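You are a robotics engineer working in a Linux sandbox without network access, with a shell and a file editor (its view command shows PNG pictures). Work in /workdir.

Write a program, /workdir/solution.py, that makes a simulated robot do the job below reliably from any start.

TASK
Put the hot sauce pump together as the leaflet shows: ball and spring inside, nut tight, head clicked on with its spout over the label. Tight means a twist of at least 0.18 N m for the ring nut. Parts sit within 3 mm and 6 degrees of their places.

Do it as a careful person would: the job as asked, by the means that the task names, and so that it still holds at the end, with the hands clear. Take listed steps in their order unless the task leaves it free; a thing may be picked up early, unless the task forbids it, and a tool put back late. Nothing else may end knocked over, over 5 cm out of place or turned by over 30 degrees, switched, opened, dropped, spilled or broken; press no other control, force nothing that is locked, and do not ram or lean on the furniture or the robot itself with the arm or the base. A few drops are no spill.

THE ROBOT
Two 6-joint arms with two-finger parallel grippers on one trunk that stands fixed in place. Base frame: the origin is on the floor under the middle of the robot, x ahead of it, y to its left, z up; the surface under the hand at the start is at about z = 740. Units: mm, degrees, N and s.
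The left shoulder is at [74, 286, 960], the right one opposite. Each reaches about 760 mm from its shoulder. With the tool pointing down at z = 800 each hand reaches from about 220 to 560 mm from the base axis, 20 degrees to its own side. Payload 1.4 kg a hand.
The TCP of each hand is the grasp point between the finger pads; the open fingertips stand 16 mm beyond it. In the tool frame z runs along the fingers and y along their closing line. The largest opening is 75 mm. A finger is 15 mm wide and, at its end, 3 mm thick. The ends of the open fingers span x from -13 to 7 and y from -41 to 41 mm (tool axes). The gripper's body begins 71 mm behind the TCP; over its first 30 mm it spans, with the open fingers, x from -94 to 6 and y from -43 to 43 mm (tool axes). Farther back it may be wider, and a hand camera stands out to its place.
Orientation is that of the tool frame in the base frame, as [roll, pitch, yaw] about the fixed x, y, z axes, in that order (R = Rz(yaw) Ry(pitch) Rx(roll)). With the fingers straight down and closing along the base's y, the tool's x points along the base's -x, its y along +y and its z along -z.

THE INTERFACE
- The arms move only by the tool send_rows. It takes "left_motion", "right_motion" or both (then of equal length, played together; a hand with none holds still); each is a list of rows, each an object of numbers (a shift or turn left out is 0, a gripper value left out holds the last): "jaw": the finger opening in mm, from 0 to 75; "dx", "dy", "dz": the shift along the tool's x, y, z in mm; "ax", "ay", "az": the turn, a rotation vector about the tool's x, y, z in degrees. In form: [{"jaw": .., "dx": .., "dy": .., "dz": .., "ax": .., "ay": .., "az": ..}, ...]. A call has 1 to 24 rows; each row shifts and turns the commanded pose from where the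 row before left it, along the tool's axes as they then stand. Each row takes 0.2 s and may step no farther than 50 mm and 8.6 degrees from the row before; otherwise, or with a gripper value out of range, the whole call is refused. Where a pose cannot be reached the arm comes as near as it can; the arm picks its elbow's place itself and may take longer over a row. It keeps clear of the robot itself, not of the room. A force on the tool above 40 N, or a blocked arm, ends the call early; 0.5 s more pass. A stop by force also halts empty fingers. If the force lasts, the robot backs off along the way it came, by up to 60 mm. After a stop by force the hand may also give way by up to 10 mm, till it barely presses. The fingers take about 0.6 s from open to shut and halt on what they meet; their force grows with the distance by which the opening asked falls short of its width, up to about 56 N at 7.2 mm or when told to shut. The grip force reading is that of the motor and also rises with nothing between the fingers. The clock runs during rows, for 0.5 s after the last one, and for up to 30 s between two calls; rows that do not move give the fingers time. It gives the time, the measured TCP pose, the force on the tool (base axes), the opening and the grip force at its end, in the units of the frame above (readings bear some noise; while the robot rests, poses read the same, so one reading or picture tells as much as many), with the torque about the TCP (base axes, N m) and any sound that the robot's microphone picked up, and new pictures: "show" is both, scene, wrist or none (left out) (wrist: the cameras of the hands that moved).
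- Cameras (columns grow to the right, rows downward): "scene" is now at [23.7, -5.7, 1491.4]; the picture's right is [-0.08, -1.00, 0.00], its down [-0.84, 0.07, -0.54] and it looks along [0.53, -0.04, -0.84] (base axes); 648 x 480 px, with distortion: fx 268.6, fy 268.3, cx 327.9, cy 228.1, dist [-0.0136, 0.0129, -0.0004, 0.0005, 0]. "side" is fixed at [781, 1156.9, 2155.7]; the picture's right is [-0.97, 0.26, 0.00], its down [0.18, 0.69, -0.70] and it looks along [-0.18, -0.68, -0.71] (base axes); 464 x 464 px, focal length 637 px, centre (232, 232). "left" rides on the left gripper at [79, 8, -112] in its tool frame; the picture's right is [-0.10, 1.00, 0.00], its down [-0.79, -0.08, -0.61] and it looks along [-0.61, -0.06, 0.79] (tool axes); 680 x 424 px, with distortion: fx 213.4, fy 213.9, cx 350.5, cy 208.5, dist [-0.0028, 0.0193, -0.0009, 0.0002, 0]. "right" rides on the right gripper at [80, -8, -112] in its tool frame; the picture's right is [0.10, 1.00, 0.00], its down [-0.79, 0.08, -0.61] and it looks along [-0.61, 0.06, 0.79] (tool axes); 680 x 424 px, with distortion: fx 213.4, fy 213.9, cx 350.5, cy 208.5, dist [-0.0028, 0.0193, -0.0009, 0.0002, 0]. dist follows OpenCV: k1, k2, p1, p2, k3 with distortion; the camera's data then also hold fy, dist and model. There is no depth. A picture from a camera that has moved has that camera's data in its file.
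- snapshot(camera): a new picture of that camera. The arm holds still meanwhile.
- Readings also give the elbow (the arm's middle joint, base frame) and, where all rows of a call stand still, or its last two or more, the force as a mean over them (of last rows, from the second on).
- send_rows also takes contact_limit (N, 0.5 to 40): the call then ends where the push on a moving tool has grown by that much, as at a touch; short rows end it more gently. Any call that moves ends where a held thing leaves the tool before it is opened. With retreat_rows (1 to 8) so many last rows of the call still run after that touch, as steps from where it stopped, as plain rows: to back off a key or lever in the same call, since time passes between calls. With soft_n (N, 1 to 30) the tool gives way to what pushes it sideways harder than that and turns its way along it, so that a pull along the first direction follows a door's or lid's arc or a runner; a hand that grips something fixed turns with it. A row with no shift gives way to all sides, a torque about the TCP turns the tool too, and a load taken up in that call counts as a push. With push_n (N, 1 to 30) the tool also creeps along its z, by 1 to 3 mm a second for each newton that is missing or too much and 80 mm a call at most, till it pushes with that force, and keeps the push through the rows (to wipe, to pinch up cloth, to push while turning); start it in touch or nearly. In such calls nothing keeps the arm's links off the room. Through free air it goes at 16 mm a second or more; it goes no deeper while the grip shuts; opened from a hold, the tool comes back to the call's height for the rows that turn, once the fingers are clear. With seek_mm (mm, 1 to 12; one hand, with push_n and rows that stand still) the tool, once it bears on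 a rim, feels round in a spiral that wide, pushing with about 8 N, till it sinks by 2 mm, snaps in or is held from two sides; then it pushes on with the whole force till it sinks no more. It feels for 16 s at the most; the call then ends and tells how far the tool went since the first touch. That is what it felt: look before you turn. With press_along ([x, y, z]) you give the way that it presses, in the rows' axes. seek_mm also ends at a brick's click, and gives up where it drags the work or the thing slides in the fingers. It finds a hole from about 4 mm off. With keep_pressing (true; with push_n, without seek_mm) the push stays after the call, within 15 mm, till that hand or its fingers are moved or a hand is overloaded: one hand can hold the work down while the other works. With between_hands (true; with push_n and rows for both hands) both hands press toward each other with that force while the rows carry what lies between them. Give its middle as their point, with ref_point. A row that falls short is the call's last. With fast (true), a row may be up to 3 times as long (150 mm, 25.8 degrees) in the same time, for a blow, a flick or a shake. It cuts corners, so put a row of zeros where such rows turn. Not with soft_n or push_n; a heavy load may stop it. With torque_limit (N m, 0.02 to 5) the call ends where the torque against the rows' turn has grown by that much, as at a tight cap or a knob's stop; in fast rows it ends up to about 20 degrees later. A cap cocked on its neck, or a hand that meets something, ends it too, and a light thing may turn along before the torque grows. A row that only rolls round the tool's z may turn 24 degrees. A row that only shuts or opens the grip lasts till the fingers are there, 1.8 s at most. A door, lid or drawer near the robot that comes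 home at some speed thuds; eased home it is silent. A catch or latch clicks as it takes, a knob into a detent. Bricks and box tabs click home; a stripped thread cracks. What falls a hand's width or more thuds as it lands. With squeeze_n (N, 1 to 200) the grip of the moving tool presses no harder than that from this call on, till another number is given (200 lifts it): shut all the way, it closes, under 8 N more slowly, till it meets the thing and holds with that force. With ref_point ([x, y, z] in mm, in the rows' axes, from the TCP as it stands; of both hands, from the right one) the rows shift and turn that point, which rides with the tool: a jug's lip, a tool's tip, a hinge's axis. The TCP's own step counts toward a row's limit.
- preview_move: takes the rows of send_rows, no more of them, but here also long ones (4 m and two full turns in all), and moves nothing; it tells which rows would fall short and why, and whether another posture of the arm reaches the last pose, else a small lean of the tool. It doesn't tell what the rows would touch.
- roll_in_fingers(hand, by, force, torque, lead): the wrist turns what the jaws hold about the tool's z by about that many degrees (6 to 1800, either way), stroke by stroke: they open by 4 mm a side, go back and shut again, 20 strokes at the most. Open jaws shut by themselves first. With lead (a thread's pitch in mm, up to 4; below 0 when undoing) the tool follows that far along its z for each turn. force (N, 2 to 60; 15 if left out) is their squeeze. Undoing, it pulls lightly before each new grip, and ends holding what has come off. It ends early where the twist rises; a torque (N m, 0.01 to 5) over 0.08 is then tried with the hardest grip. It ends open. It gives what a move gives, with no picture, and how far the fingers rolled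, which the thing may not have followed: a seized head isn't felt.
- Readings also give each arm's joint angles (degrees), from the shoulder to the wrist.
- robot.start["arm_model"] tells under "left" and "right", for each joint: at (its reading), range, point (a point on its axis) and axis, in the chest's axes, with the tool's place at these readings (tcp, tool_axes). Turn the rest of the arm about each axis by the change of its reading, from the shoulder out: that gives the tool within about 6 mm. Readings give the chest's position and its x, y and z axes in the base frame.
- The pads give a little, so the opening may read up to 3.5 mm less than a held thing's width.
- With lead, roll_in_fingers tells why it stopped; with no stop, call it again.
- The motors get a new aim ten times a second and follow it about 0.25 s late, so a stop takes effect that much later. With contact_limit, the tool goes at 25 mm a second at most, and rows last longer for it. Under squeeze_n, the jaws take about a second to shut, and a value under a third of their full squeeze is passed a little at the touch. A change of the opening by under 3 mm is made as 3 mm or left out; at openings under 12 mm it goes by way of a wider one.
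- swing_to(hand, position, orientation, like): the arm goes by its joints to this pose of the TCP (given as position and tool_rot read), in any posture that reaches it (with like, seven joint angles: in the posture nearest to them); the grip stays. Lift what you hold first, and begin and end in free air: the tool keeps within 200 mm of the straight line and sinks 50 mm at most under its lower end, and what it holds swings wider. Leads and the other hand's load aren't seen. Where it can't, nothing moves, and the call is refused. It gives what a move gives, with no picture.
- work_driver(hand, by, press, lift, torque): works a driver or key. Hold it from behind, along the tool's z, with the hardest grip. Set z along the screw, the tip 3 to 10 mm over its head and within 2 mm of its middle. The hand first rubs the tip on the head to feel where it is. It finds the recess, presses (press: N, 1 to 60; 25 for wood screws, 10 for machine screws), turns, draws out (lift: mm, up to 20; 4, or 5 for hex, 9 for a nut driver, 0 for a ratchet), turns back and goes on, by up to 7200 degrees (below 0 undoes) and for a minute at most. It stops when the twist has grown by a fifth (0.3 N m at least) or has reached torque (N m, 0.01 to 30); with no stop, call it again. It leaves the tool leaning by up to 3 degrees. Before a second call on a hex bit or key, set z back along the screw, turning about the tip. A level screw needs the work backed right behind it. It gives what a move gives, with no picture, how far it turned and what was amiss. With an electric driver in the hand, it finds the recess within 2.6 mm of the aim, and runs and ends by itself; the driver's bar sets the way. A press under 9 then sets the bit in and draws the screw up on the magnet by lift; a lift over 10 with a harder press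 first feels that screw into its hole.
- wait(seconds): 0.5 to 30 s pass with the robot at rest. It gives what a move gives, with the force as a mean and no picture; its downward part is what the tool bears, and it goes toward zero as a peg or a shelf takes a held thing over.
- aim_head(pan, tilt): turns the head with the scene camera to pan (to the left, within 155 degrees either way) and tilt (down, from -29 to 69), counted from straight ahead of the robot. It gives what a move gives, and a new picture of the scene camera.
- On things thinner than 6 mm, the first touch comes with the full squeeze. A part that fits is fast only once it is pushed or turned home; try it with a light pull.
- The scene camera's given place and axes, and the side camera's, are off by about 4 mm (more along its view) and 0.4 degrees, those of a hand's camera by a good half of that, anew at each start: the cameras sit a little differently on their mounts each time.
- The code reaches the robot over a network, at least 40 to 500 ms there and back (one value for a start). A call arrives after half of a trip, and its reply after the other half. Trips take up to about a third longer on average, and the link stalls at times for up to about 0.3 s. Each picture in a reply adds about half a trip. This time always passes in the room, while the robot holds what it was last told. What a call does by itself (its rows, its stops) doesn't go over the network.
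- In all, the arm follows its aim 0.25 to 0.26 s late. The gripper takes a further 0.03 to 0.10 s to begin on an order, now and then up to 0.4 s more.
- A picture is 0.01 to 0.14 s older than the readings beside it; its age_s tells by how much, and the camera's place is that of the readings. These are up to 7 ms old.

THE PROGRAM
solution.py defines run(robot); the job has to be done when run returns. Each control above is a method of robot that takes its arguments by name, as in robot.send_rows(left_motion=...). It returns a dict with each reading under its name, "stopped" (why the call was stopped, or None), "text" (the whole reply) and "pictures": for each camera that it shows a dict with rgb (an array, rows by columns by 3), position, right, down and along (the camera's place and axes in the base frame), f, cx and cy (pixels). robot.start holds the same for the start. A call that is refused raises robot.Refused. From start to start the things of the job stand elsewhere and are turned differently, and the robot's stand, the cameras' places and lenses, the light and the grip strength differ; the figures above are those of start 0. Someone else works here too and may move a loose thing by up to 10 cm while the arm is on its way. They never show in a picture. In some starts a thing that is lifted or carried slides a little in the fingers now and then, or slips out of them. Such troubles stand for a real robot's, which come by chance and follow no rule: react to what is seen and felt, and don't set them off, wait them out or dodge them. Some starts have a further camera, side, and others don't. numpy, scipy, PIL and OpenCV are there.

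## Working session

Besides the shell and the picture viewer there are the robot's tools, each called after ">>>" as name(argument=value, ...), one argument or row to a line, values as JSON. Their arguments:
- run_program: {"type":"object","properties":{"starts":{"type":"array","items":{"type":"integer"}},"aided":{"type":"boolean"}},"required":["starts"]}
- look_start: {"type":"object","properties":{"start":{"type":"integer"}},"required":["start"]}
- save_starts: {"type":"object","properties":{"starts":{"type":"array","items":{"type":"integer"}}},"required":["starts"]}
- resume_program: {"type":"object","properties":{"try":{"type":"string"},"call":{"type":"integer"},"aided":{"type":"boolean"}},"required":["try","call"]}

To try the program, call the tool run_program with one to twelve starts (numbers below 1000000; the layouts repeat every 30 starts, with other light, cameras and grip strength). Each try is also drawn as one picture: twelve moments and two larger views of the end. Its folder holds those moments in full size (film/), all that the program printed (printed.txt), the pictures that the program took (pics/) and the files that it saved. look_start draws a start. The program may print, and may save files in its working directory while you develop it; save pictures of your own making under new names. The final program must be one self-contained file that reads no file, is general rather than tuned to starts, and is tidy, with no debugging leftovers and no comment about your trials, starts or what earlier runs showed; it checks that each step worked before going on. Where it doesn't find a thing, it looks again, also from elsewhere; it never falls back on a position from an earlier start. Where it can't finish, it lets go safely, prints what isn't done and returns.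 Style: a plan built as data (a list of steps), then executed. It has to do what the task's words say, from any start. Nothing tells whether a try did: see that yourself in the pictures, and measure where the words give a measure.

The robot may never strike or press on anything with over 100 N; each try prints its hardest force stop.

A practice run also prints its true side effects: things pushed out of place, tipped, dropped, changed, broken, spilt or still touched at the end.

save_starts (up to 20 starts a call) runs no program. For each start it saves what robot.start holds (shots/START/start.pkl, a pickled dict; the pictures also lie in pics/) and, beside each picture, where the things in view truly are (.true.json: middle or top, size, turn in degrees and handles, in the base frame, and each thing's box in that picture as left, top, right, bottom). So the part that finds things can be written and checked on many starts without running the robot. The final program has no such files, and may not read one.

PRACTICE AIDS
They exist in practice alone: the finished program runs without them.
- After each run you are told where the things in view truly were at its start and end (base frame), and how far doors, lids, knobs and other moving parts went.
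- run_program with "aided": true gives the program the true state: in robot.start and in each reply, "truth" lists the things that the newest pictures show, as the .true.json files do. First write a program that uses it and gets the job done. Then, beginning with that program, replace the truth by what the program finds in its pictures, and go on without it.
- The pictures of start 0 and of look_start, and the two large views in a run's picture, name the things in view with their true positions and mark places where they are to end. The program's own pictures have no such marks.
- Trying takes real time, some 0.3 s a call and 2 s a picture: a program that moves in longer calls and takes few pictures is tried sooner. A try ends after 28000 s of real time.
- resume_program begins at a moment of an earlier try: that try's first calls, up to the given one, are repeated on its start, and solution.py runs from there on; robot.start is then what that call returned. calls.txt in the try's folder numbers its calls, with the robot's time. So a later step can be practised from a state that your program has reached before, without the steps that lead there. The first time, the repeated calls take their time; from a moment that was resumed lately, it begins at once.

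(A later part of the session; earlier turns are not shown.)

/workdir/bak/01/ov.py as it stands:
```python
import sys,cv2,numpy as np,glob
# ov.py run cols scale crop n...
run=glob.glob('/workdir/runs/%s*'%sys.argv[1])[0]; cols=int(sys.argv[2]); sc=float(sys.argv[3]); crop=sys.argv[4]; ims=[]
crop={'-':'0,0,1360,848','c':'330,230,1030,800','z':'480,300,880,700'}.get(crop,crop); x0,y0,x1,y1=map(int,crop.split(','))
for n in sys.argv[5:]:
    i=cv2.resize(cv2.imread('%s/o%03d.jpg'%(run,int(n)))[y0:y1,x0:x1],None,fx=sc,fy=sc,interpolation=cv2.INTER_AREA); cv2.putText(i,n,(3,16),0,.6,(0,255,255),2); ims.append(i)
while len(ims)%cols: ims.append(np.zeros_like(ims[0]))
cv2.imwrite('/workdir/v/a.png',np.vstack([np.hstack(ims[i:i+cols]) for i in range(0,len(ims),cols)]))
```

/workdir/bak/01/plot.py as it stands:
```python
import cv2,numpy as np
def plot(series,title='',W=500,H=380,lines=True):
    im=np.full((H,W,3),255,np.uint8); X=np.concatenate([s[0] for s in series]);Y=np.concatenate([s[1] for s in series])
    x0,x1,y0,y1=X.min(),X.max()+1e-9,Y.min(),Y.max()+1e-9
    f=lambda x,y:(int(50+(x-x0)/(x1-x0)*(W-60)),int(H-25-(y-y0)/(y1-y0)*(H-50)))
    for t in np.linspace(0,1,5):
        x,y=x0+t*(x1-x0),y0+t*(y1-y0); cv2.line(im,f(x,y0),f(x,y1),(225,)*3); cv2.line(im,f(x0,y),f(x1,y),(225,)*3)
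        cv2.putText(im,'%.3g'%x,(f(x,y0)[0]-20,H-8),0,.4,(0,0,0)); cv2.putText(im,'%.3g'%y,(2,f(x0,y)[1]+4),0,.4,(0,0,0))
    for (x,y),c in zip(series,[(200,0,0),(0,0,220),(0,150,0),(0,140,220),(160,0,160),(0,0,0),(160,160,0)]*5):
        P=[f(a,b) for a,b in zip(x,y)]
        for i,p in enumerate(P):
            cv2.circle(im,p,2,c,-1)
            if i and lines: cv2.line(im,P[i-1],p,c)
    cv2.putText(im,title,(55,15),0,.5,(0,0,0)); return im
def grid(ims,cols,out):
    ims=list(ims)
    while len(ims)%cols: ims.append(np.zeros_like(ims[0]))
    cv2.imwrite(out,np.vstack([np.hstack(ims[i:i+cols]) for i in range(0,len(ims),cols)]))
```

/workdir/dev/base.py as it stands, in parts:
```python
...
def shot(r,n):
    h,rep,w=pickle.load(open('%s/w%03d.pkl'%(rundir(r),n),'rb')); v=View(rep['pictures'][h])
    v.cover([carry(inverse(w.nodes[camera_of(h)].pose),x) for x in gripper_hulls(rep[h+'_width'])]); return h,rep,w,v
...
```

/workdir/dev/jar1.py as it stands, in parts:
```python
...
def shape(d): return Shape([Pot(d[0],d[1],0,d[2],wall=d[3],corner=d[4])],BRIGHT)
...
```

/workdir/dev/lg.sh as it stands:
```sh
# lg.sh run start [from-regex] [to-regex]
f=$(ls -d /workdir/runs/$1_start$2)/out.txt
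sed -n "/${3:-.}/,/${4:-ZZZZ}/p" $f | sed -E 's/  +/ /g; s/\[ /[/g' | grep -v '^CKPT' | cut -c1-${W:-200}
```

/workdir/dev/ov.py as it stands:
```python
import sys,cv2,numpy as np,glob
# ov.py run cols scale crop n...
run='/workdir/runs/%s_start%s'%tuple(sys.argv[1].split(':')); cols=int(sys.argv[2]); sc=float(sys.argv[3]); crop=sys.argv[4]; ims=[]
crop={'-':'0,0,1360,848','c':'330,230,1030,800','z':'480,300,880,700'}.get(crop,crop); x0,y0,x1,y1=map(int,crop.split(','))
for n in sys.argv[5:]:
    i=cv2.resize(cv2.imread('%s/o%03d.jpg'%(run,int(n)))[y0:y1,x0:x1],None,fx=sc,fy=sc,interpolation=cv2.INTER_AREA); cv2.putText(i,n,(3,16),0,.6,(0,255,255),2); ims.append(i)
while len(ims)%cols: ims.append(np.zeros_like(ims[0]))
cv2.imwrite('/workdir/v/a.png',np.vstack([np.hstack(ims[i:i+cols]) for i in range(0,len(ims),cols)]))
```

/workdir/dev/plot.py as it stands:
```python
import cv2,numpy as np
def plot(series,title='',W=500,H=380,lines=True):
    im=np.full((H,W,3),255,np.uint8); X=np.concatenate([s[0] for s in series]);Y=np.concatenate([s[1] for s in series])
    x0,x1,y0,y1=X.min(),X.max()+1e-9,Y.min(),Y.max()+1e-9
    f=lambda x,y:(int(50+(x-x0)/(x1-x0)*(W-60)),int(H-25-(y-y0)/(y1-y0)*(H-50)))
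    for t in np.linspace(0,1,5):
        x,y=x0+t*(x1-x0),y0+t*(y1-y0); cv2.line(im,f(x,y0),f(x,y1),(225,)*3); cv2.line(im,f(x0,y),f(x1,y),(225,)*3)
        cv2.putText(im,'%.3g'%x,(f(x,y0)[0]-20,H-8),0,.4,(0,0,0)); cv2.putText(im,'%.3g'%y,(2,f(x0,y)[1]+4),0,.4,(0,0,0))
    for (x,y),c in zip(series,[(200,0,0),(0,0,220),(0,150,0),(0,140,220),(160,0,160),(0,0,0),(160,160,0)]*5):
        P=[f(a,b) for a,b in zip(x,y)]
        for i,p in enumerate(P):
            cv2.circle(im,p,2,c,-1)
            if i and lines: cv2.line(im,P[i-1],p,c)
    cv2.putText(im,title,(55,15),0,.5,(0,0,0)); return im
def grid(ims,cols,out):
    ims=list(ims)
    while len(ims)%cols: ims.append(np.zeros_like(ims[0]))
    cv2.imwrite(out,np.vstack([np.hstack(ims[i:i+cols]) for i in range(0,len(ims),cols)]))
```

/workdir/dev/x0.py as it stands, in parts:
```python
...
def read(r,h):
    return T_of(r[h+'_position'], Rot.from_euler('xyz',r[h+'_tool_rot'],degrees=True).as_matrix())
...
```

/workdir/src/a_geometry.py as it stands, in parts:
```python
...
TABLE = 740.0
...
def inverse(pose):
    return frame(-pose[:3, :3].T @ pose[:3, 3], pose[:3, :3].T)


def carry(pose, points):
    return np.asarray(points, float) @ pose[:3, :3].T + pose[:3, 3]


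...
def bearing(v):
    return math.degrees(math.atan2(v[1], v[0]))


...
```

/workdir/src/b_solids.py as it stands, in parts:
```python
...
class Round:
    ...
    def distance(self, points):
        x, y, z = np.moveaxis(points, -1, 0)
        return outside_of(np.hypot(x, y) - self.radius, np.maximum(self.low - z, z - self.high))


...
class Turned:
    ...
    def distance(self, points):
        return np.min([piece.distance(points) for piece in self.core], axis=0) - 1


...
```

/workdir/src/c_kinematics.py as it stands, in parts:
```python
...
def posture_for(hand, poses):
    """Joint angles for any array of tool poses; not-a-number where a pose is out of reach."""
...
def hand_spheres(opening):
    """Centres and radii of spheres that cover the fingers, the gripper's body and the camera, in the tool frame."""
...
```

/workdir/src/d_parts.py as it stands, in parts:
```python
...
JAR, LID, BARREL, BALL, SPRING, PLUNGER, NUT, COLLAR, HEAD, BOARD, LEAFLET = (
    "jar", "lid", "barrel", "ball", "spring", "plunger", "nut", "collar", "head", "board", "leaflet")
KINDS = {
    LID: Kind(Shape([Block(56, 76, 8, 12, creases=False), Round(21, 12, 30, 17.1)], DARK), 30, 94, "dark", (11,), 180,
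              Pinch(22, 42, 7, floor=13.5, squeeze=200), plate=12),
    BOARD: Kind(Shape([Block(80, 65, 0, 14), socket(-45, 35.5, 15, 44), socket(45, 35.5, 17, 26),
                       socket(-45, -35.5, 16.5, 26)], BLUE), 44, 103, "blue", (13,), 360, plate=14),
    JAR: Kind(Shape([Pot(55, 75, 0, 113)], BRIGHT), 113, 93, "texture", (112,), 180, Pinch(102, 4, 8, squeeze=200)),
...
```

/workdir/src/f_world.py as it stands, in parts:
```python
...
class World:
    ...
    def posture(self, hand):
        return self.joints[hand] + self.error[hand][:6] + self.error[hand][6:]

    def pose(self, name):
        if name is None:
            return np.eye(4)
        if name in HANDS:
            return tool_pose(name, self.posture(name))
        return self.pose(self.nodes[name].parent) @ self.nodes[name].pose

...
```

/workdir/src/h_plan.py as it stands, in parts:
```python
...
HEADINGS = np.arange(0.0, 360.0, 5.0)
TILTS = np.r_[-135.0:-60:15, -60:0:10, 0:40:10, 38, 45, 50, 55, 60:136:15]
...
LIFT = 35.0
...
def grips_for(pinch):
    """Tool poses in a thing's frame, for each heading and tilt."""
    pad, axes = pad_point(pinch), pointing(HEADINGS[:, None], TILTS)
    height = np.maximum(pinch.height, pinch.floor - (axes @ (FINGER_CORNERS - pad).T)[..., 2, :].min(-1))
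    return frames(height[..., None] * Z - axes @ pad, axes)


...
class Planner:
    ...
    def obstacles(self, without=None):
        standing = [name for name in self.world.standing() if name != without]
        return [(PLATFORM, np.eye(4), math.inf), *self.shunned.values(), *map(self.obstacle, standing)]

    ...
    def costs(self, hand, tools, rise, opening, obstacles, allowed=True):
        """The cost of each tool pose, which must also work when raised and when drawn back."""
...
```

View /workdir/v/a.png

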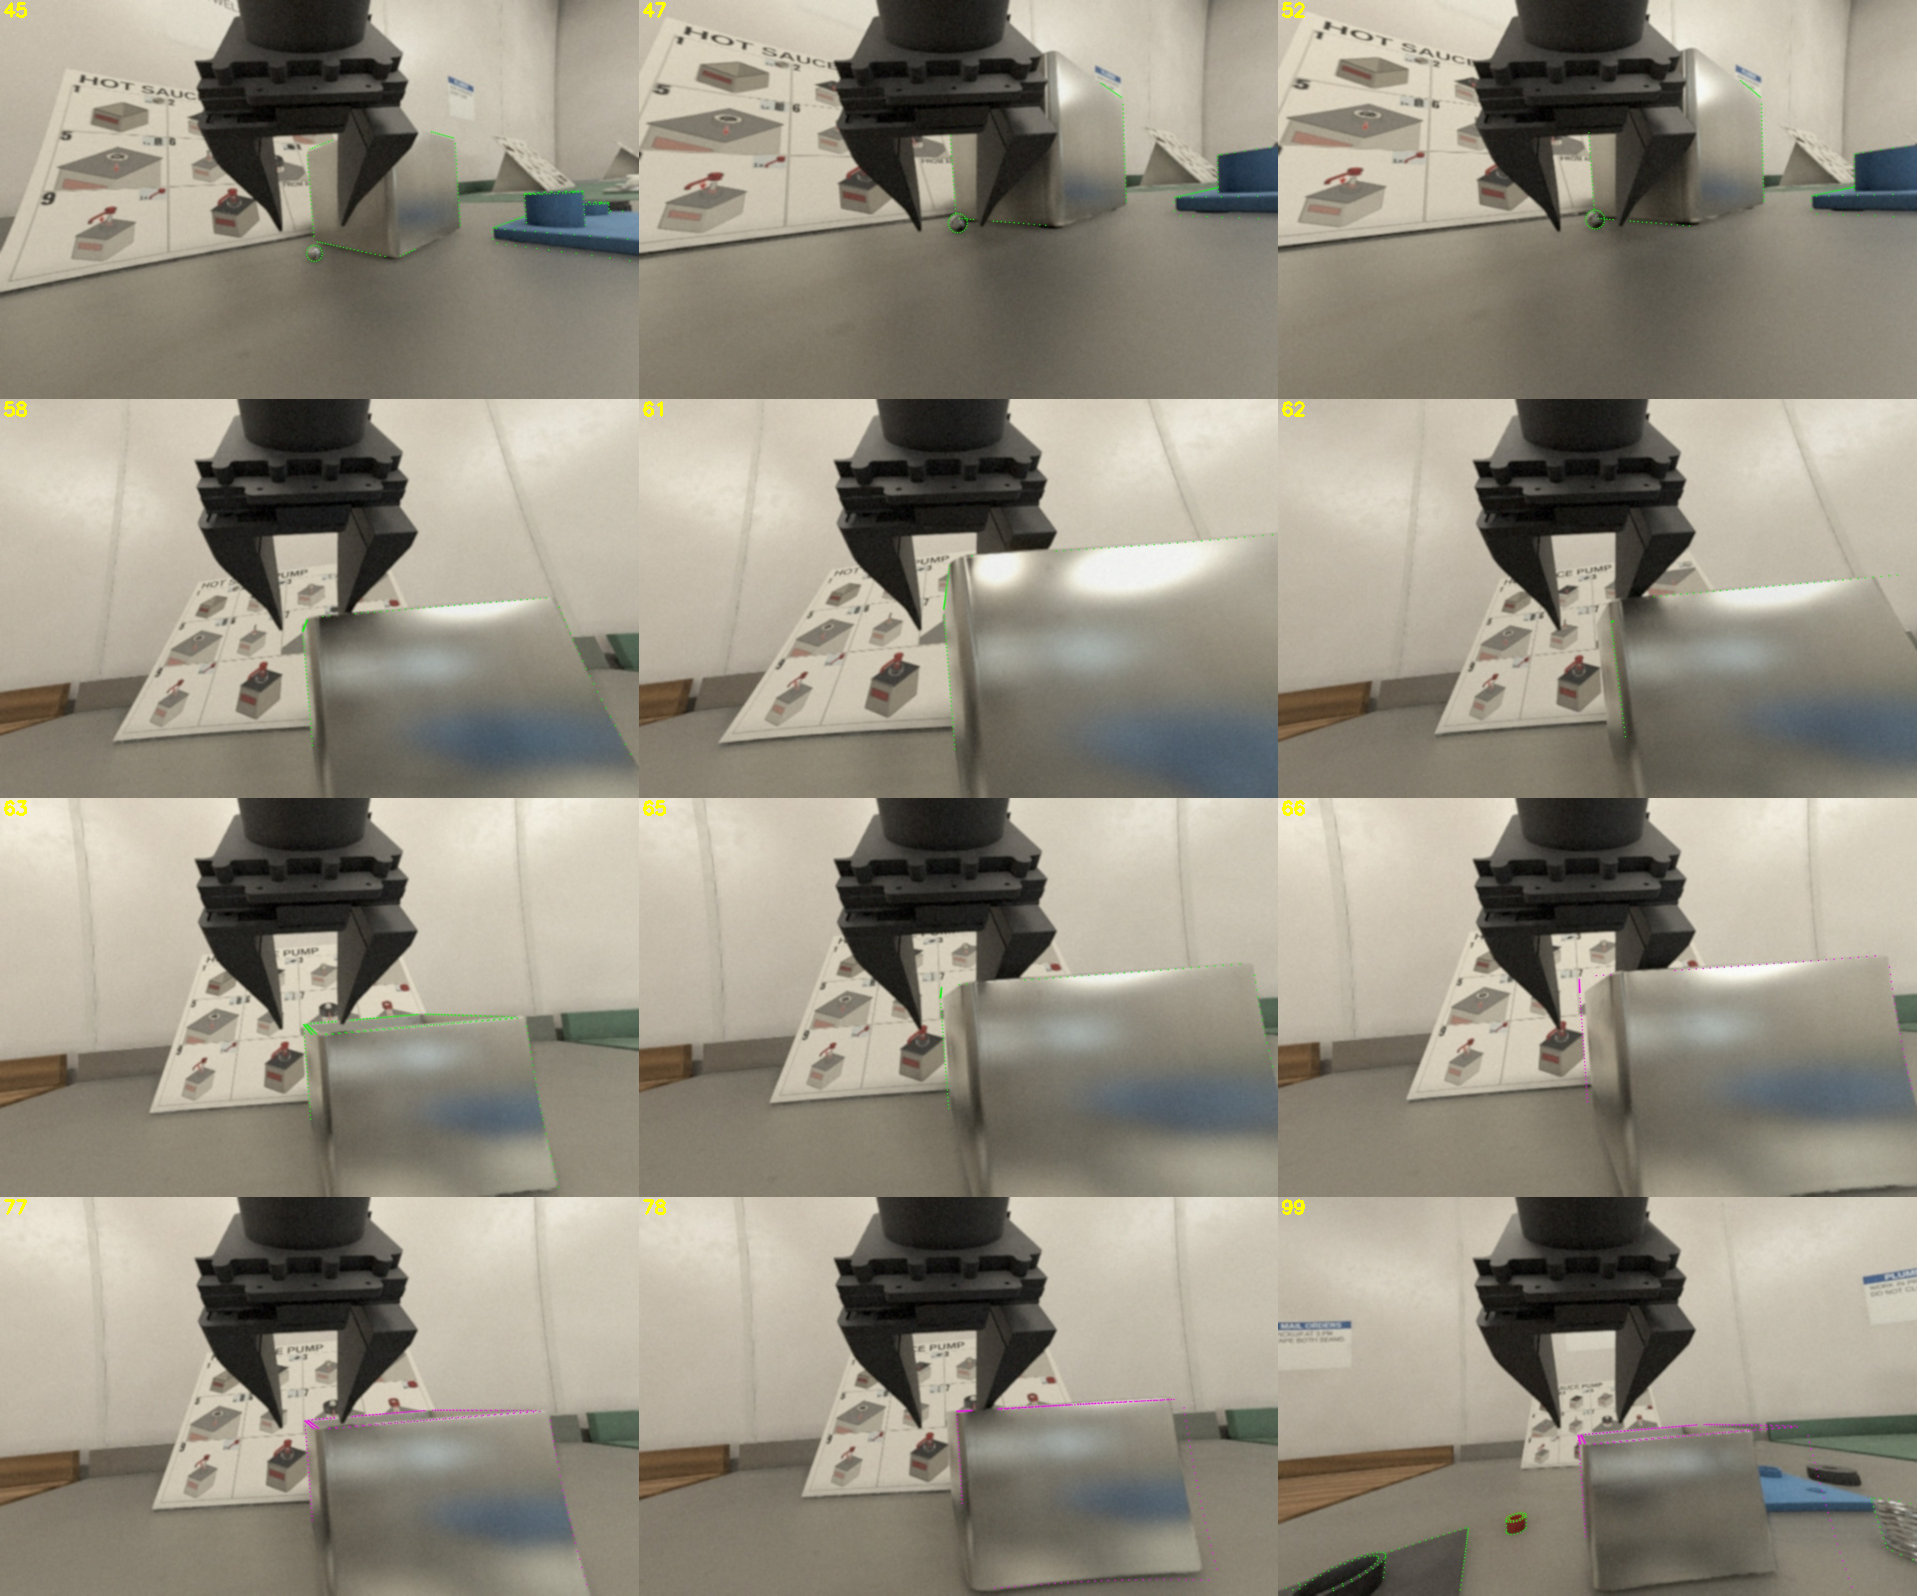

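```bash
cd /workdir && cat > /tmp/q.py <<'E'
exec(open('/workdir/dev/base.py').read())
for n in (45,46,47,52):
    h,rep,w,v=shot('027:59',n)
    sp=hand_spheres(42); c=carry(w.pose(h),sp[:,:3]); d=KINDS[JAR].shape.distance(carry(inverse(w.pose(JAR)),c))-sp[:,3]
    i=np.argsort(d)[:3]; print(n,d[i],sp[i].round(0).tolist(),w.pose(BALL)[:3,3],w.pose(JAR)[:3,3],bearing(w.pose(JAR)[:3,0]),bearing(w.pose(h)[:3,2]),w.posture(h).round(), rep['left_wrist_force'], [t['centre'] for t in rep['truth'] if t['name'] in('valve ball','steel sauce jar')])
h,rep,w,v=shot('027:59',45)
p=Planner(w); pose=w.pose(BALL); pinch=KINDS[BALL].pinch; grips=grips_for(pinch)
for op in (42,30):
  c=p.costs('left',pose@grips,LIFT,op,p.obstacles(BALL))
  for i,j in np.argwhere(np.isfinite(c)):
    po=posture_for('left',pose@grips[i,j]); sp=hand_spheres(op); cc=carry(pose@grips[i,j],sp[:,:3]); d=KINDS[JAR].shape.distance(carry(inverse(w.pose(JAR)),cc))-sp[:,3]
    print(op,HEADINGS[i],TILTS[j],round(c[i,j],1),po.round(),d.min().round(1),(cc[:,2]-sp[:,3]-TABLE)[sp[:,2]<5].min().round(1))
E
python /tmp/q.py
```

```text
45 [25.3  31.39 33.19] [[-56.0, -34.0, -57.0, 17.0], [-35.0, -32.0, -43.0, 13.0], [-29.0, -29.0, -31.0, 10.0]] [702.39 122.35 739.98] [718.51   6.02 740.02] 6.173406953784853 -25.168273594217435 [13. 60. 72. -1. 81. -8.] [-0.2, 0.0, -0.6] [[719.0, -1.0, 796.0], [713.0, 108.0, 747.0]]
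46 [14.79 18.78 21.98] [[-56.0, -34.0, -57.0, 17.0], [-78.0, -40.0, -86.0, 22.0], [-35.0, -32.0, -43.0, 13.0]] [702.03 122.46 739.94] [718.18   6.51 740.1 ] 6.651915742331891 -25.46224063753272 [13. 66. 64.  1. 81. -8.] [-0.1, -0.2, -0.5] [[719.0, -1.0, 796.0], [713.0, 108.0, 747.0]]
47 [ 5.53  5.92 12.64] [[-78.0, -40.0, -86.0, 22.0], [-56.0, -34.0, -57.0, 17.0], [-44.0, -40.0, -86.0, 22.0]] [701.88 122.53 739.89] [717.7    6.88 740.18] 6.771863692380781 -25.23517035020001 [13. 72. 55.  4. 81. -8.] [-3.3, 1.3, -0.6] [[719.0, -1.0, 796.0], [713.0, 108.0, 747.0]]
52 [2.87 4.37 9.68] [[-56.0, -34.0, -57.0, 17.0], [-78.0, -40.0, -86.0, 22.0], [-44.0, -40.0, -86.0, 22.0]] [701.92 122.67 739.54] [714.58   8.58 740.55] 8.0055732645 -25.387370100452966 [14. 72. 54.  4. 81. -8.] [-0.8, 0.0, -0.1] [[719.0, -1.0, 796.0], [713.0, 108.0, 747.0]]
42 315.0 50.0 15.7 [ 10.  79.  39.  18.  64. -24.] 17.0 4.1
42 320.0 50.0 13.2 [ 11.  76.  45.  13.  68. -20.] 13.8 4.1
42 325.0 45.0 18.8 [ 12.  80.  34.  23.  74. -17.] 5.6 8.5
42 325.0 50.0 11.8 [ 12.  74.  49.   9.  72. -16.] 10.7 4.1
42 330.0 45.0 16.5 [ 13.  78.  38.  20.  78. -12.] 3.2 8.5
42 330.0 50.0 10.9 [ 13.  73.  52.   6.  77. -12.] 7.7 4.1
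42 335.0 50.0 10.6 [14. 72. 54.  4. 81. -8.] 4.9 4.1
42 340.0 50.0 13.6 [15. 72. 55.  3. 86. -4.] 2.2 4.1
30 315.0 50.0 15.7 [ 10.  79.  39.  18.  64. -24.] 18.5 4.1
30 320.0 50.0 13.2 [ 11.  76.  45.  13.  68. -20.] 14.8 4.1
30 325.0 45.0 18.7 [ 12.  80.  34.  23.  74. -17.] 6.4 8.5
30 325.0 50.0 11.8 [ 12.  74.  49.   9.  72. -16.] 11.4 4.1
30 330.0 45.0 14.9 [ 13.  78.  38.  20.  78. -12.] 4.2 8.5
30 330.0 50.0 10.9 [ 13.  73.  52.   6.  77. -12.] 8.1 4.1
30 335.0 45.0 15.9 [14. 77. 41. 18. 82. -8.] 2.2 8.5
30 335.0 50.0 10.2 [14. 72. 54.  4. 81. -8.] 5.1 4.1
30 340.0 50.0 11.8 [15. 72. 55.  3. 86. -4.] 2.5 4.1
```

```bash
cd /workdir && for s in 41 46 67; do echo "## $s"; W=150 bash dev/lg.sh 027 $s "click the head" "take the hands" | grep -v "pic \|pick miss" | awk '/brought (86|106)/{l=$0;next} {if(l)print l; l=""; print}' | head -70; done
```

```text
## 41
===== click the head on
 [346 1298s] fit head left 14.995432232184577 20.0
 [356 1328s] grip 36.7 59.6
 after pick head [441, 234] z[773, 803] yaw77.0 tilt0
 [366 1372s] brought 86 [-0.21 -0.27 0.2 0.06 -0.06 -0.09]
 [367 1376s] brought 73 [0.26 -3.09 11.33 -1.3 -0.66 -0.45]
 [376 1409s] brought 86 [-0.01 -0.23 -0.18 -0.06 0.06 0.06]
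 [377 1414s] brought 73 [1.21 -2.66 11.18 -1.28 -0.77 -0.29]
 [381 1440s] brought 73 [6.82 -5.55 11.14 -2.1 -1.8 0.16]
 [390 1474s] brought 86 [-0.22 -0.27 -0.16 0.08 0.05 0.02]
 [391 1478s] brought 73 [0.9 -2.56 10.79 -1.15 -0.77 -0.29]
 [395 1505s] brought 73 [5.14 -4.6 10.86 -1.77 -1.27 -0.02]
 [405 1545s] brought 86 [-0.46 -0.57 0.19 -0.11 0.02 -0.11]
 [406 1549s] brought 73 [0.87 -2.46 10.67 -1.17 -0.8 -0.24]
 [411 1578s] brought 73 [5.1 -4.45 10.71 -1.57 -1.36 -0.01]
 [422 1622s] brought 86 [-0.42 -0.4 -0.22 0.01 0.09 -0.02]
 [423 1627s] brought 73 [0.93 -1.75 10.49 -1.07 -0.71 -0.07]
 [427 1652s] brought 73 [2. -0.37 7.5 -0.84 -0.61 0.26]
 [429 1660s] brought 106 [0.26 0.46 0.2 -0.04 -0.04 0.25]
 !! TROUBLE the head does not go in @ insert < install < fit < carry_out < carry_out < run
click the head on: the head does not go in
 recover; truth: lid [314, -59] z[845, 875] yaw-161.0 tilt0 | jar [314, -58] z[740, 853] yaw19.0 tilt0 | nut [314, -59] z[861, 882] yaw73.0 tilt0 | he
 shifted lid 0.42->0.61 [0.35 -0.87 0.07 0.64 0.17 0.13]
 [437 1684s] set down [1.7 -0.67 2.15 -0.23 -0.35 0.02]
 [438 1688s] set down [3.06 -2. 1.24 -0.6 -0.74 -0.14]
 after set_down head [375, 115] z[740, 769] yaw31.0 tilt0
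 [442 1698s] fit head left 15.46425252773026 20.0
 [450 1719s] grip 36.7 60.1
 after pick head [375, 116] z[775, 804] yaw30.0 tilt0
 [458 1752s] brought 86 [-0.3 -0.43 -0.9 0.11 0.04 -0.12]
 [459 1756s] brought 73 [1.05 -1.39 10.07 -0.93 -0.81 -0.19]
 [466 1782s] brought 86 [0.11 0.15 -0.66 0.12 0.09 0.2 ]
 [467 1787s] brought 73 [-0.13 0.27 6.39 -0.31 -0.18 -0.11]
 [471 1811s] brought 73 [0.57 -0.66 1.63 0.01 -0.5 -0.22]
 [472 1814s] pressed 10 [0.4, -1.4, 13.3] 
 [473 1817s] pressed 16 [-0.2, 1.7, 15.9] 
 [474 1819s] pressed 21 [-0.7, 0.6, 20.9] 
 [475 1821s] pressed 25 [0.3, 0.3, 24.6] 
 [476 1824s] pressed 29 [0.1, 0.3, 26.1] 
 SOUND ['heard: snap']
 [477 1826s] pressed 33 [-0.9, 0.0, 28.1] snap
 TRUTH head [328, -100] z[911, 941] yaw19.0 tilt0 | jar [314, -58] z[740, 853] yaw19.0 tilt0 | plunger [313, -59] z[845, 926] yaw102.0 tilt0 cpu 13
===== turn the spout over the label
 [486 1853s] spout [-0.36 0.04 0. 0.08 0.7 -0.56] [1.43 0.49 65.05]
 TRUTH head [328, -100] z[911, 941] yaw19.0 tilt0 | jar [314, -58] z[740, 853] yaw19.0 tilt0 | plunger [313, -59] z[845, 926] yaw102.0 tilt0 cpu 0
===== take the hands away
## 46
===== click the head on
 [317 1200s] fit head left 24.60309912470028 0.0
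 [328 1233s] grip 36.2 59.7
 after pick head [500, 201] z[775, 804] yaw88.0 tilt0
 [337 1271s] brought 86 [-0.16 0.31 -0.79 0.06 0.17 -0. ]
 [338 1276s] brought 73 [2.03 -1.04 6.48 -0.51 -1.07 -0.31]
 [340 1284s] brought 106 [-0.5 -0.5 -0.05 -0.07 0.02 -0.07]
 shifted head 0.00->0.53 [0.11 2.65 -5.52 -15.32 -0.04 -2.11]
 [346 1305s] brought 86 [-0.13 -0.31 1.09 -0.01 -0.03 0.06]
 [347 1309s] brought 73 [2. -0.73 9.63 -0.67 -1.47 -0.28]
 [351 1334s] brought 73 [2.88 -0.6 9.3 -0.27 -1.47 -0.11]
 [360 1367s] brought 86 [-0.14 -0.29 0.11 0.06 0.07 0.12]
 [361 1372s] brought 73 [2.6 -0.78 9.72 -0.41 -1.51 -0.07]
 [365 1397s] brought 73 [2.64 -0.37 9.29 -0.34 -1.45 -0.14]
 [375 1436s] brought 86 [-0.66 0.31 -0.78 0.15 0.05 0. ]
 [376 1441s] brought 73 [2.92 -0.34 10.5 -0.57 -1.29 -0.01]
 [380 1466s] brought 73 [3.34 -0.63 9.72 -0.49 -1.49 -0.09]
 [389 1500s] brought 86 [-0.35 0.44 -0.95 0.04 0.05 0.03]
 [390 1505s] brought 73 [2.45 -0.55 10.2 -0.61 -1.27 -0.09]
 [394 1530s] brought 73 [3.17 -0.41 9.83 -0.24 -1.49 -0.12]
 [396 1537s] brought 106 [0.56 -0.02 1.14 -0.24 -0.08 0.2 ]
 !! TROUBLE the head does not go in @ insert < install < fit < carry_out < carry_out < run
click the head on: the head does not go in
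 recover; truth: lid [307, 45] z[845, 875] yaw-132.0 tilt0 | jar [306, 45] z[740, 853] yaw-132.0 tilt0 | nut [307, 45] z[861, 882] yaw-176.0 tilt0 | h
 [405 1566s] set down [2.37 -0.71 18.28 -1.52 0.19 0.05]
 shifted head 0.00->0.79 [0.91 3.73 8.86 -3.12 1.46 0.75]
 [406 1571s] set down [0. -1.54 4.89 -1.35 -1.57 -0.07]
 after set_down head [402, 173] z[740, 769] yaw37.0 tilt0
 [410 1580s] fit head left 23.388978551962502 0.0
 [418 1602s] grip 36.5 60.3
 after pick head [406, 176] z[775, 804] yaw42.0 tilt0
 [428 1644s] brought 86 [-0.08 0.68 0.13 0.01 -0.13 0.01]
 [429 1648s] brought 73 [2.58 -0.79 6.5 -0.47 -0.9 -0.07]
 [439 1686s] brought 86 [0.11 0.39 -0.9 0.26 0.17 -0.07]
 [440 1690s] brought 73 [2.15 -0.76 10.21 -0.7 -1.45 -0.23]
 [444 1715s] brought 73 [2.82 -0.71 9.91 -0.23 -1.68 -0.13]
 [451 1741s] brought 86 [-0.36 0.24 0.75 -0.2 -0.06 0.17]
 [452 1745s] brought 73 [2.56 -0.58 10.46 -0.53 -1.33 -0.03]
 [456 1770s] brought 73 [3.07 -0.43 10.05 -0.19 -1.56 -0.13]
 [464 1800s] brought 86 [-0.16 0.01 1.72 0.01 -0.06 0.06]
 [465 1805s] brought 73 [2.2 -0.65 10.27 -0.66 -1.52 -0.01]
 [469 1830s] brought 73 [2.61 -0.16 10.12 -0.35 -1.76 -0.12]
 [476 1855s] brought 86 [0.14 0.43 -0.59 -0.13 -0.01 0.2 ]
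 [477 1860s] brought 73 [1.97 -0.29 10.3 -0.61 -1.11 0.06]
 [481 1884s] brought 73 [2.6 0.11 10.36 -0.42 -1.55 0.07]
 [483 1892s] brought 106 [-0.49 -0.38 0.82 -0.06 0.05 -0.03]
 !! TROUBLE the head does not go in @ insert < install < fit < carry_out < carry_out < run
click the head on: the head does not go in
 recover; truth: lid [307, 45] z[845, 875] yaw-132.0 tilt0 | jar [306, 45] z[740, 853] yaw-132.0 tilt0 | nut [307, 45] z[861, 882] yaw-175.0 tilt0 | h
 shifted head 0.67->0.76 [0.17 -2.26 9.97 14.46 5.2 -8. ]
 [492 1922s] set down [-0.96 -0.91 12.97 1.68 13.16 8.87]
 [494 1932s] set down [2.58 0.04 3.3 0.61 -0.21 0.66]
 after set_down head [387, 169] z[740, 769] yaw21.0 tilt0
 [498 1943s] fit head left 23.01712073116009 0.0
 [506 1964s] grip 36.2 59.9
 after pick head [390, 171] z[772, 802] yaw24.0 tilt1
 [514 1997s] brought 86 [-0.29 -0.49 0.78 0.08 -0.04 0.04]
 [515 2001s] brought 73 [2.52 -0.51 6.08 -0.64 -0.91 -0.02]
 [522 2024s] brought 86 [-0.04 0.45 -1.07 0.13 0.1 0.28]
 [523 2028s] brought 73 [2.24 -0.64 6.22 -0.52 -1.05 -0.21]
 [527 2053s] brought 73 [0.43 -0.77 0.8 -0.33 -0.35 -0.22]
 [528 2056s] pressed 10 [0.8, -0.7, 13.1] 
 [529 2058s] pressed 16 [-2.1, 0.7, 17.7] 
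 SOUND ['heard: snap']
 [530 2060s] pressed 21 [-0.3, -0.9, 20.6] snap
 TRUTH head [274, 72] z[910, 942] yaw-130.0 tilt2 | jar [306, 45] z[740, 853] yaw-132.0 tilt0 | plunger [307, 45] z[845, 926] yaw65.0 tilt0 cpu 27
===== turn the spout over the label
 [537 2081s] spout [0.89 -0.3 0. -0.63 -1.74 2.5 ] [-0.7 -0.23 67.58]
 TRUTH head [274, 72] z[910, 942] yaw-130.0 tilt2 | jar [306, 45] z[740, 853] yaw-132.0 tilt0 | plunger [307, 45] z[845, 926] yaw65.0 tilt0 cpu 0
===== take the hands away
## 67
===== click the head on
 [404 1592s] fit head left 21.105432259242036 9.999999999999998
 [413 1618s] grip 36.8 53.0
 after pick head [542, 154] z[769, 800] yaw17.0 tilt1
 [426 1672s] brought 86 [-0.73 1.43 0.24 0.15 0.17 0.07]
 shifted lid 0.66->0.76 [-0.79 -2.25 1.23 0.26 -0.46 -0.35]
 [427 1676s] brought 86 [-0.62 0.53 4.77 -0.54 -0.48 -0.04]
 [428 1681s] brought 73 [1.47 -2.98 7.5 -0.84 -0.6 -0.05]
 [439 1723s] brought 86 [0.2 -2.01 2.27 -0.41 -0.21 0.13]
 shifted lid 0.62->0.75 [5.59 -5.1 0.6 0.34 -0.02 -0.37]
 [440 1728s] brought 86 [-2.79 -0.65 1.28 -0.11 -0.01 0.07]
 shifted lid 0.22->0.62 [-2.05 -2.84 4.1 0.41 -0.51 -0.28]
 [442 1737s] brought 86 [5.94 -1.01 -1.08 0.26 0.13 0.21]
 [443 1742s] brought 73 [4.9 -0.44 10.46 -0.94 -1.41 0.4 ]
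 [447 1767s] brought 73 [3.83 -1.54 10.3 -0.96 -1.45 0.06]
 [455 1794s] brought 86 [-0.59 -1.94 1.45 0.08 0.47 -0.05]
 shifted lid 0.62->0.70 [0.17 0.95 -1.17 -0.31 0.8 0.81]
 [459 1813s] brought 86 [-0.62 3.99 -0.44 0.64 0.87 -0.15]
 shifted lid 0.65->0.83 [1.41 0.14 3.54 0.18 -0.19 -0.23]
 [461 1822s] brought 86 [-1.29 0.19 -0.06 0.28 0.31 0.01]
 [462 1827s] brought 73 [-0.08 -1.09 9.05 -0.99 -0.75 0.02]
 STOPPED send_rows stopped in row 3 (left hand): it sank and bears again, or is held from two sides; the commanded pose is now the measured one
 shifted lid 0.48->0.58 [0.8 0.09 1.56 -0.05 -0.07 -0.09]
 [466 1854s] brought 73 [2.2 1.93 1.42 -0.41 -0.54 -0.07]
 [467 1857s] pressed 10 [0.0, 0.5, 7.9] 
 [468 1859s] pressed 16 [1.5, -0.5, 12.8] 
 SOUND ['heard: snap']
 [469 1861s] pressed 21 [-0.2, 1.1, 14.4] snap
 TRUTH head [322, 76] z[905, 944] yaw175.0 tilt5 | jar [319, 31] z[740, 853] yaw-175.0 tilt0 | plunger [318, 31] z[845, 927] yaw-41.0 tilt3 cpu 12
===== turn the spout over the label
 [476 1879s] spout [-2.14 -2.12 0. -4.54 3.87 -9.36] [-2.42 0.34 69.91]
 [485 1904s] grip 36.8 52.9
 [492 1922s] spout [-1.52 -0.54 0. -1.05 3.02 0.46] [-3.37 1.06 67.83]
 TRUTH head [316, 75] z[911, 942] yaw-175.0 tilt2 | jar [319, 31] z[740, 853] yaw-175.0 tilt0 | plunger [319, 32] z[845, 926] yaw-31.0 tilt0 cpu 1
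===== take the hands away
```

```bash
cd /workdir && cat dev/ih.py; cat dev/tr.py; W=150 bash dev/lg.sh 027 41 "click the head" "take the hands" | head -50
```

```text
# ih.py run:start... : error of the held part's foot against the lid, in the hand's heading frame (forward, left, up)
exec(open('/workdir/dev/base.py').read())
for run in sys.argv[1:]:
    N=len(glob.glob(rundir(run)+'/w*.pkl')); P=[pickle.load(open('%s/w%03d.pkl'%(rundir(run),n),'rb')) for n in range(1,N+1)]; out={}
    for n in range(len(P)-1):
        h,rep,w=P[n]; w2=P[n+1][2]; name=w.held_by(h)
        if not name or name==LID or w2.held_by(h)!=name or w.nodes[JAR].parent!=LID: continue
        tr={NAME.get(t['name']):t for t in rep.get('truth',[])}
        if name not in tr or LID not in tr: continue
        if norm(flat(w.pose(name)[:3,3]-w.pose(LID)[:3,3]))>6: continue
        e=Eyes.__new__(Eyes); e.rig=Rig.__new__(Rig); e.rig.reply=rep; e.world=w; e.finger_fits=dict.fromkeys(HANDS,9); e.open_view={}; e.ignored={LEAFLET,JAR,BALL,NUT,PLUNGER,SPRING,COLLAR}-{name}
        so=sys.stdout; sys.stdout=open(os.devnull,'w'); _study(e,h,name if name in INSIDE else None); sys.stdout=so
        k=KINDS[name]; c=carry(w.pose(name),k.height/2*Z+(-42.5*Y if name==HEAD else 0))-w.pose(LID)[:3,3]
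        t=np.r_[np.array(tr[name]['centre'][:2])-tr[LID]['centre'][:2],np.mean(tr[name]['foot_top_z'])-845]
        f=-unit(flat(w.pose(h)[:3,0])); R=np.array([f,np.cross(Z,f),Z]); ax=R@w.pose(name)[:3,2]
        if os.environ.get('V')==name: print(n+1,c.round(1),t,tr[name]['tilt'],e.scores,w.nodes[name].pose[:3,3].round(1))
        out.setdefault(name,[]).append(np.r_[R@(c-t),np.degrees(ax[:2]),tr[name]['tilt'],angle_between(w.pose(h)[:3,2],-Z)])
    for name,v in out.items(): v=np.array(v); print(run,name,len(v),'err',v[:,:3].mean(0).round(1),'sd',v[:,:3].std(0).round(1),'est lean',v[:,3:5].mean(0).round(1),'true tilt',v[:,5].mean().round(1),'tool',v[:,6].mean().round())
exec(open('/workdir/dev/base.py').read())
for n in range(int(sys.argv[2]),int(sys.argv[3])):
    h,rep,w=pickle.load(open('%s/w%03d.pkl'%(rundir(sys.argv[1]),n),'rb')); print(n,h[0],rep['clock'],w.pose(h)[:3,3].round(),rep[h+'_width'],' '.join('%s %s %s t%d y%d'%(NAME[t['name']],[int(c) for c in t['centre'][:2]],[int(c) for c in t['foot_top_z']],t['tilt'],t['yaw']) for t in rep['truth'] if NAME.get(t['name']) in sys.argv[4:]))
===== click the head on
 [346 1298s] fit head left 14.995432232184577 20.0
 pic 171 l head 0.91
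 pic 172 l head 0.85
 pic 173 l head 0.75
 [354 1325s] pick miss [-0.75 1.09 -0.76]
 [356 1328s] grip 36.7 59.6
 pic 174 l head 0.81
 after pick head [441, 234] z[773, 803] yaw77.0 tilt0
 pic 175 l lid 0.98 head 0.85
 pic 176 l lid 0.99 head 0.85
 [361 1348s] brought 106 [-0.41 0.1 -0.76 0.12 -0.01 -0.06]
 pic 177 l lid 0.98 head 0.81
 [362 1353s] brought 86 [-1.04 -0.66 0.4 -0.09 0.14 0.02]
 pic 178 l lid 0.98 head 0.81
 [363 1358s] brought 86 [-1.27 0.01 -1.49 0.16 0.27 0.03]
 pic 179 l lid 0.98 head 0.82
 [364 1362s] brought 86 [-1.06 -0.1 0.49 -0.13 0.06 -0.13]
 pic 180 l lid 0.97 head 0.82
 [365 1367s] brought 86 [-0.65 -0.56 -0.75 -0.02 0.1 -0.04]
 pic 181 l lid 0.98 head 0.81
 [366 1372s] brought 86 [-0.21 -0.27 0.2 0.06 -0.06 -0.09]
 pic 182 l lid 0.98 head 0.81
 [367 1376s] brought 73 [0.26 -3.09 11.33 -1.3 -0.66 -0.45]
 pic 183 l lid 0.99 head 0.84
 [369 1384s] brought 106 [0.78 -0.22 1.8 -0.16 -0.1 -0.09]
 pic 184 l lid 0.98 head 0.85
 pic 185 l lid 0.99 head 0.84
 [373 1395s] brought 106 [0.63 0.41 0.59 0.07 -0.14 0.12]
 pic 186 l lid 0.97 head 0.81
 [374 1400s] brought 86 [-1.38 1.3 -1.91 0.39 0.4 0.11]
 pic 187 l lid 0.98 head 0.81
 [375 1404s] brought 86 [-0.41 -0.61 0.41 -0.06 0.07 0. ]
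 pic 188 l lid 0.98 head 0.81
 [376 1409s] brought 86 [-0.01 -0.23 -0.18 -0.06 0.06 0.06]
 pic 189 l lid 0.98 head 0.83
 [377 1414s] brought 73 [1.21 -2.66 11.18 -1.28 -0.77 -0.29]
 pic 190 l lid 0.98 head 0.77
 pic 191 l lid 0.98 head 0.73
 [381 1440s] brought 73 [6.82 -5.55 11.14 -2.1 -1.8 0.16]
 pic 192 l lid 0.99 head 0.80
 [383 1448s] brought 106 [0.47 0.52 -0.22 -0.07 -0.06 -0.04]
 pic 193 l lid 0.98 head 0.80
 pic 194 l lid 0.98 head 0.75
 [387 1459s] brought 106 [0.96 1.77 -2.46 0.5 0.14 0.1 ]
 pic 195 l lid 0.98 head 0.76
 [388 1464s] brought 86 [-0.62 -0.05 -2.1 0.24 0.17 0.11]
 pic 196 l lid 0.98 head 0.74
 [389 1469s] brought 86 [-1.04 -0.2 -0.84 0.03 0.17 0.05]
 pic 197 l lid 0.98 head 0.75
```

```bash
cd /workdir && python dev/ih.py 027:41 027:46 027:62 027:67 026:31 026:33 026:40 026:42 2>&1 | grep -v "ball\|spring"; V=head python dev/ih.py 027:41 | head -12;  python dev/ov.py 027:41 3 1.3 c 173 174 175 181 182 191
```

```text
027:41 barrel 7 err [ 3.7  0.4 -0.1] sd [0.7 0.2 0.4] est lean [-0.3 -0.1] true tilt 0.6 tool 20.0
027:41 plunger 9 err [ 0.6 -0.   0.2] sd [0.1 0.3 0.3] est lean [0.1 0. ] true tilt 0.1 tool 20.0
027:41 nut 6 err [ 0.  -0.3  0.7] sd [0.3 0.1 0.3] est lean [0.2 0.1] true tilt 0.7 tool 10.0
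027:41 collar 5 err [ 1.8 -0.9  0.1] sd [0.4 0.5 0.2] est lean [ 0.2 -0. ] true tilt 1.0 tool 10.0
027:41 head 48 err [-3.1 -0.6  4.1] sd [0.6 0.5 1.2] est lean [-0.2  0. ] true tilt 1.7 tool 21.0
027:46 barrel 8 err [ 3.4 -0.4 -0.6] sd [0.4 0.5 0.3] est lean [0.1 0.1] true tilt 1.2 tool 20.0
027:46 plunger 6 err [-1.4 -0.6  2.2] sd [0.3 0.2 0.1] est lean [0.1 0.2] true tilt 1.3 tool 19.0
027:46 nut 5 err [-0.2 -0.4  0.7] sd [0.4 0.2 0.3] est lean [0.1 0.1] true tilt 0.8 tool 20.0
027:46 collar 6 err [-1.1 -0.3  1.4] sd [0.1 0.3 0.3] est lean [0.1 0.1] true tilt 0.3 tool 10.0
027:46 head 89 err [-3.7 -0.5 11.5] sd [0.8 0.6 5.6] est lean [ 0.3 -0.1] true tilt 12.8 tool 12.0
027:62 barrel 8 err [ 4.6 -0.2 -1.5] sd [0.6 0.3 0.3] est lean [-0.1 -0. ] true tilt 0.9 tool 19.0
027:62 plunger 4 err [ 0.6 -0.1  0.2] sd [0.2 0.2 0.1] est lean [ 0. -0.] true tilt 1.0 tool 9.0
027:62 nut 5 err [ 0.6  0.3 -0. ] sd [0.3 0.4 0.2] est lean [-0. -0.] true tilt 1.2 tool 10.0
027:62 collar 5 err [ 1.3  0.3 -0.6] sd [0.3 0.1 0.1] est lean [ 0.2 -0. ] true tilt 1.0 tool 9.0
027:62 head 4 err [-0.1 -0.6  0.8] sd [0.2 0.1 0.2] est lean [ 0.1 -0. ] true tilt 1.0 tool 9.0
027:67 barrel 8 err [ 3.5 -0.1 -0.4] sd [0.6 0.3 0.3] est lean [-0.1  0.1] true tilt 0.9 tool 20.0
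027:67 plunger 6 err [ 0.7 -0.4  0.7] sd [0.3 0.4 0.2] est lean [0.1 0.2] true tilt 1.2 tool 9.0
027:67 nut 6 err [ 0.4 -0.5  0.7] sd [0.2 0.1 0.4] est lean [0.2 0.3] true tilt 0.8 tool 10.0
027:67 collar 7 err [ 0.9  0.4 -0.5] sd [0.2 0.4 0.2] est lean [ 0.2 -0. ] true tilt 0.4 tool 10.0
027:67 head 35 err [1.5 2.3 2.1] sd [1.4 1.8 2.8] est lean [-0.1 -0. ] true tilt 1.6 tool 10.0
026:31 barrel 10 err [ 3.  -0.5 -0.3] sd [0.3 0.4 0.3] est lean [-0.1  0.1] true tilt 0.9 tool 20.0
026:31 plunger 7 err [0.7 0.4 0.3] sd [0.3 0.3 0.2] est lean [ 0.1 -0. ] true tilt 1.4 tool 19.0
026:31 nut 6 err [-0.1  1.2 -0. ] sd [0.4 0.6 0.3] est lean [-0.1  0. ] true tilt 0.3 tool 0.0
026:31 collar 9 err [ 0.  -0.2  0.6] sd [0.3 0.5 0.5] est lean [ 0.  -0.1] true tilt 1.1 tool 9.0
026:31 head 4 err [-0.2  1.2 -0.3] sd [0.3 0.4 0.5] est lean [-0.1  0.1] true tilt 1.8 tool 1.0
026:33 barrel 7 err [ 3.9 -0.  -0.7] sd [0.3 0.7 0.3] est lean [-0.2  0.1] true tilt 1.1 tool 20.0
026:33 plunger 4 err [-0.9 -0.5  2.3] sd [0.9 0.4 1.9] est lean [-1.2  0.1] true tilt 1.0 tool 19.0
026:33 nut 7 err [ 0.1 -0.9  0.3] sd [0.4 0.3 0.4] est lean [0.1 0.1] true tilt 1.0 tool 10.0
026:33 collar 11 err [0.7 0.8 0.4] sd [0.3 0.4 0.3] est lean [ 0.1 -0. ] true tilt 1.0 tool 20.0
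026:33 head 16 err [ 3.3  0.5 -2.4] sd [0.5 0.3 0.3] est lean [ 0. -0.] true tilt 2.0 tool 18.0
026:40 barrel 7 err [ 2.2 -0.1  1.9] sd [0.4 0.2 0.3] est lean [0.1 0.1] true tilt 0.4 tool 9.0
026:40 plunger 6 err [0.9 0.7 0.2] sd [0.3 0.3 0.2] est lean [ 0.1 -0. ] true tilt 1.2 tool 19.0
026:40 nut 8 err [ 0.9  1.1 -0.6] sd [0.3 0.6 0.4] est lean [-0.1  0.2] true tilt 0.1 tool 10.0
026:40 collar 7 err [ 1.8 -0.2 -0.2] sd [0.2 0.4 0.2] est lean [ 0. -0.] true tilt 0.3 tool 0.0
026:40 head 4 err [-0.7  1.6 -1.4] sd [0.1 0.4 0.2] est lean [-0.1  0.3] true tilt 1.2 tool 10.0
026:42 barrel 8 err [ 4.1 -0.4 -0.2] sd [0.5 0.2 0.7] est lean [-0.2  0. ] true tilt 1.0 tool 20.0
026:42 plunger 7 err [1.5 0.4 0.1] sd [0.2 0.3 0.2] est lean [0.2 0. ] true tilt 1.0 tool 20.0
026:42 nut 8 err [ 0.  -1.   0.8] sd [0.4 0.4 0.2] est lean [-0.   0.1] true tilt 1.0 tool 10.0
026:42 collar 10 err [0.2 0.3 0.7] sd [0.3 0.4 0.1] est lean [ 0.1 -0. ] true tilt 0.9 tool 20.0
026:42 head 7 err [ 3.4 -0.7 -3.5] sd [0.3 0.3 0.3] est lean [ 0.2 -0.1] true tilt 2.1 tool 19.0
176 [ 12.9 -40.2 119.7] [ 15. -43. 116.] 1 {'lid': 0.9859554556427029, 'head': 0.8461256064830217} [ 3.9  0.1 25.9]
177 [ 12.3 -40.9 100.9] [ 15. -44.  97.] 1 {'lid': 0.9785319340738088, 'head': 0.8145961742153393} [ 3.9  0.1 25.9]
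178 [ 12.2 -40.3  98.8] [ 15.  -43.   95.5] 1 {'lid': 0.9777287888417574, 'head': 0.8112668857861663} [ 3.9  0.1 25.9]
179 [ 12.2 -40.4 101.1] [ 15.  -43.   97.5] 1 {'lid': 0.980841821695957, 'head': 0.8152632526038445} [ 3.9  0.1 25.9]
180 [ 12.7 -40.9  99.7] [ 15.  -44.   95.5] 1 {'lid': 0.9730590832485072, 'head': 0.8159415705568345} [ 3.9  0.1 25.9]
181 [ 13.  -40.6 100.7] [ 16.  -43.   96.5] 1 {'lid': 0.980948453102279, 'head': 0.8099909416214104} [ 3.9  0.1 25.9]
182 [ 13.1 -43.2  99.9] [ 16. -46.  96.] 1 {'lid': 0.9816012193171819, 'head': 0.8111708094310354} [ 3.9  0.1 25.9]
183 [ 14.  -40.5 122.4] [ 16.  -43.  118.5] 1 {'lid': 0.9864595545384621, 'head': 0.8406087901923192} [ 3.9  0.1 25.9]
185 [ 14.  -39.9 121.1] [ 16. -43. 117.] 1 {'lid': 0.9878108827606177, 'head': 0.8439980735935767} [ 3.9  0.1 25.9]
186 [ 12.1 -39.1  98.2] [ 15. -42.  94.] 2 {'lid': 0.9743995678547424, 'head': 0.8088632536756678} [ 3.9  0.1 25.9]
187 [ 12.9 -40.9 100.9] [ 16.  -44.   96.5] 1 {'lid': 0.9803064096582087, 'head': 0.8110589270208337} [ 3.9  0.1 25.9]
188 [ 13.4 -40.5 100.4] [ 16.  -43.   96.5] 1 {'lid': 0.9841892824996714, 'head': 0.807955288836116} [ 3.9  0.1 25.9]
```

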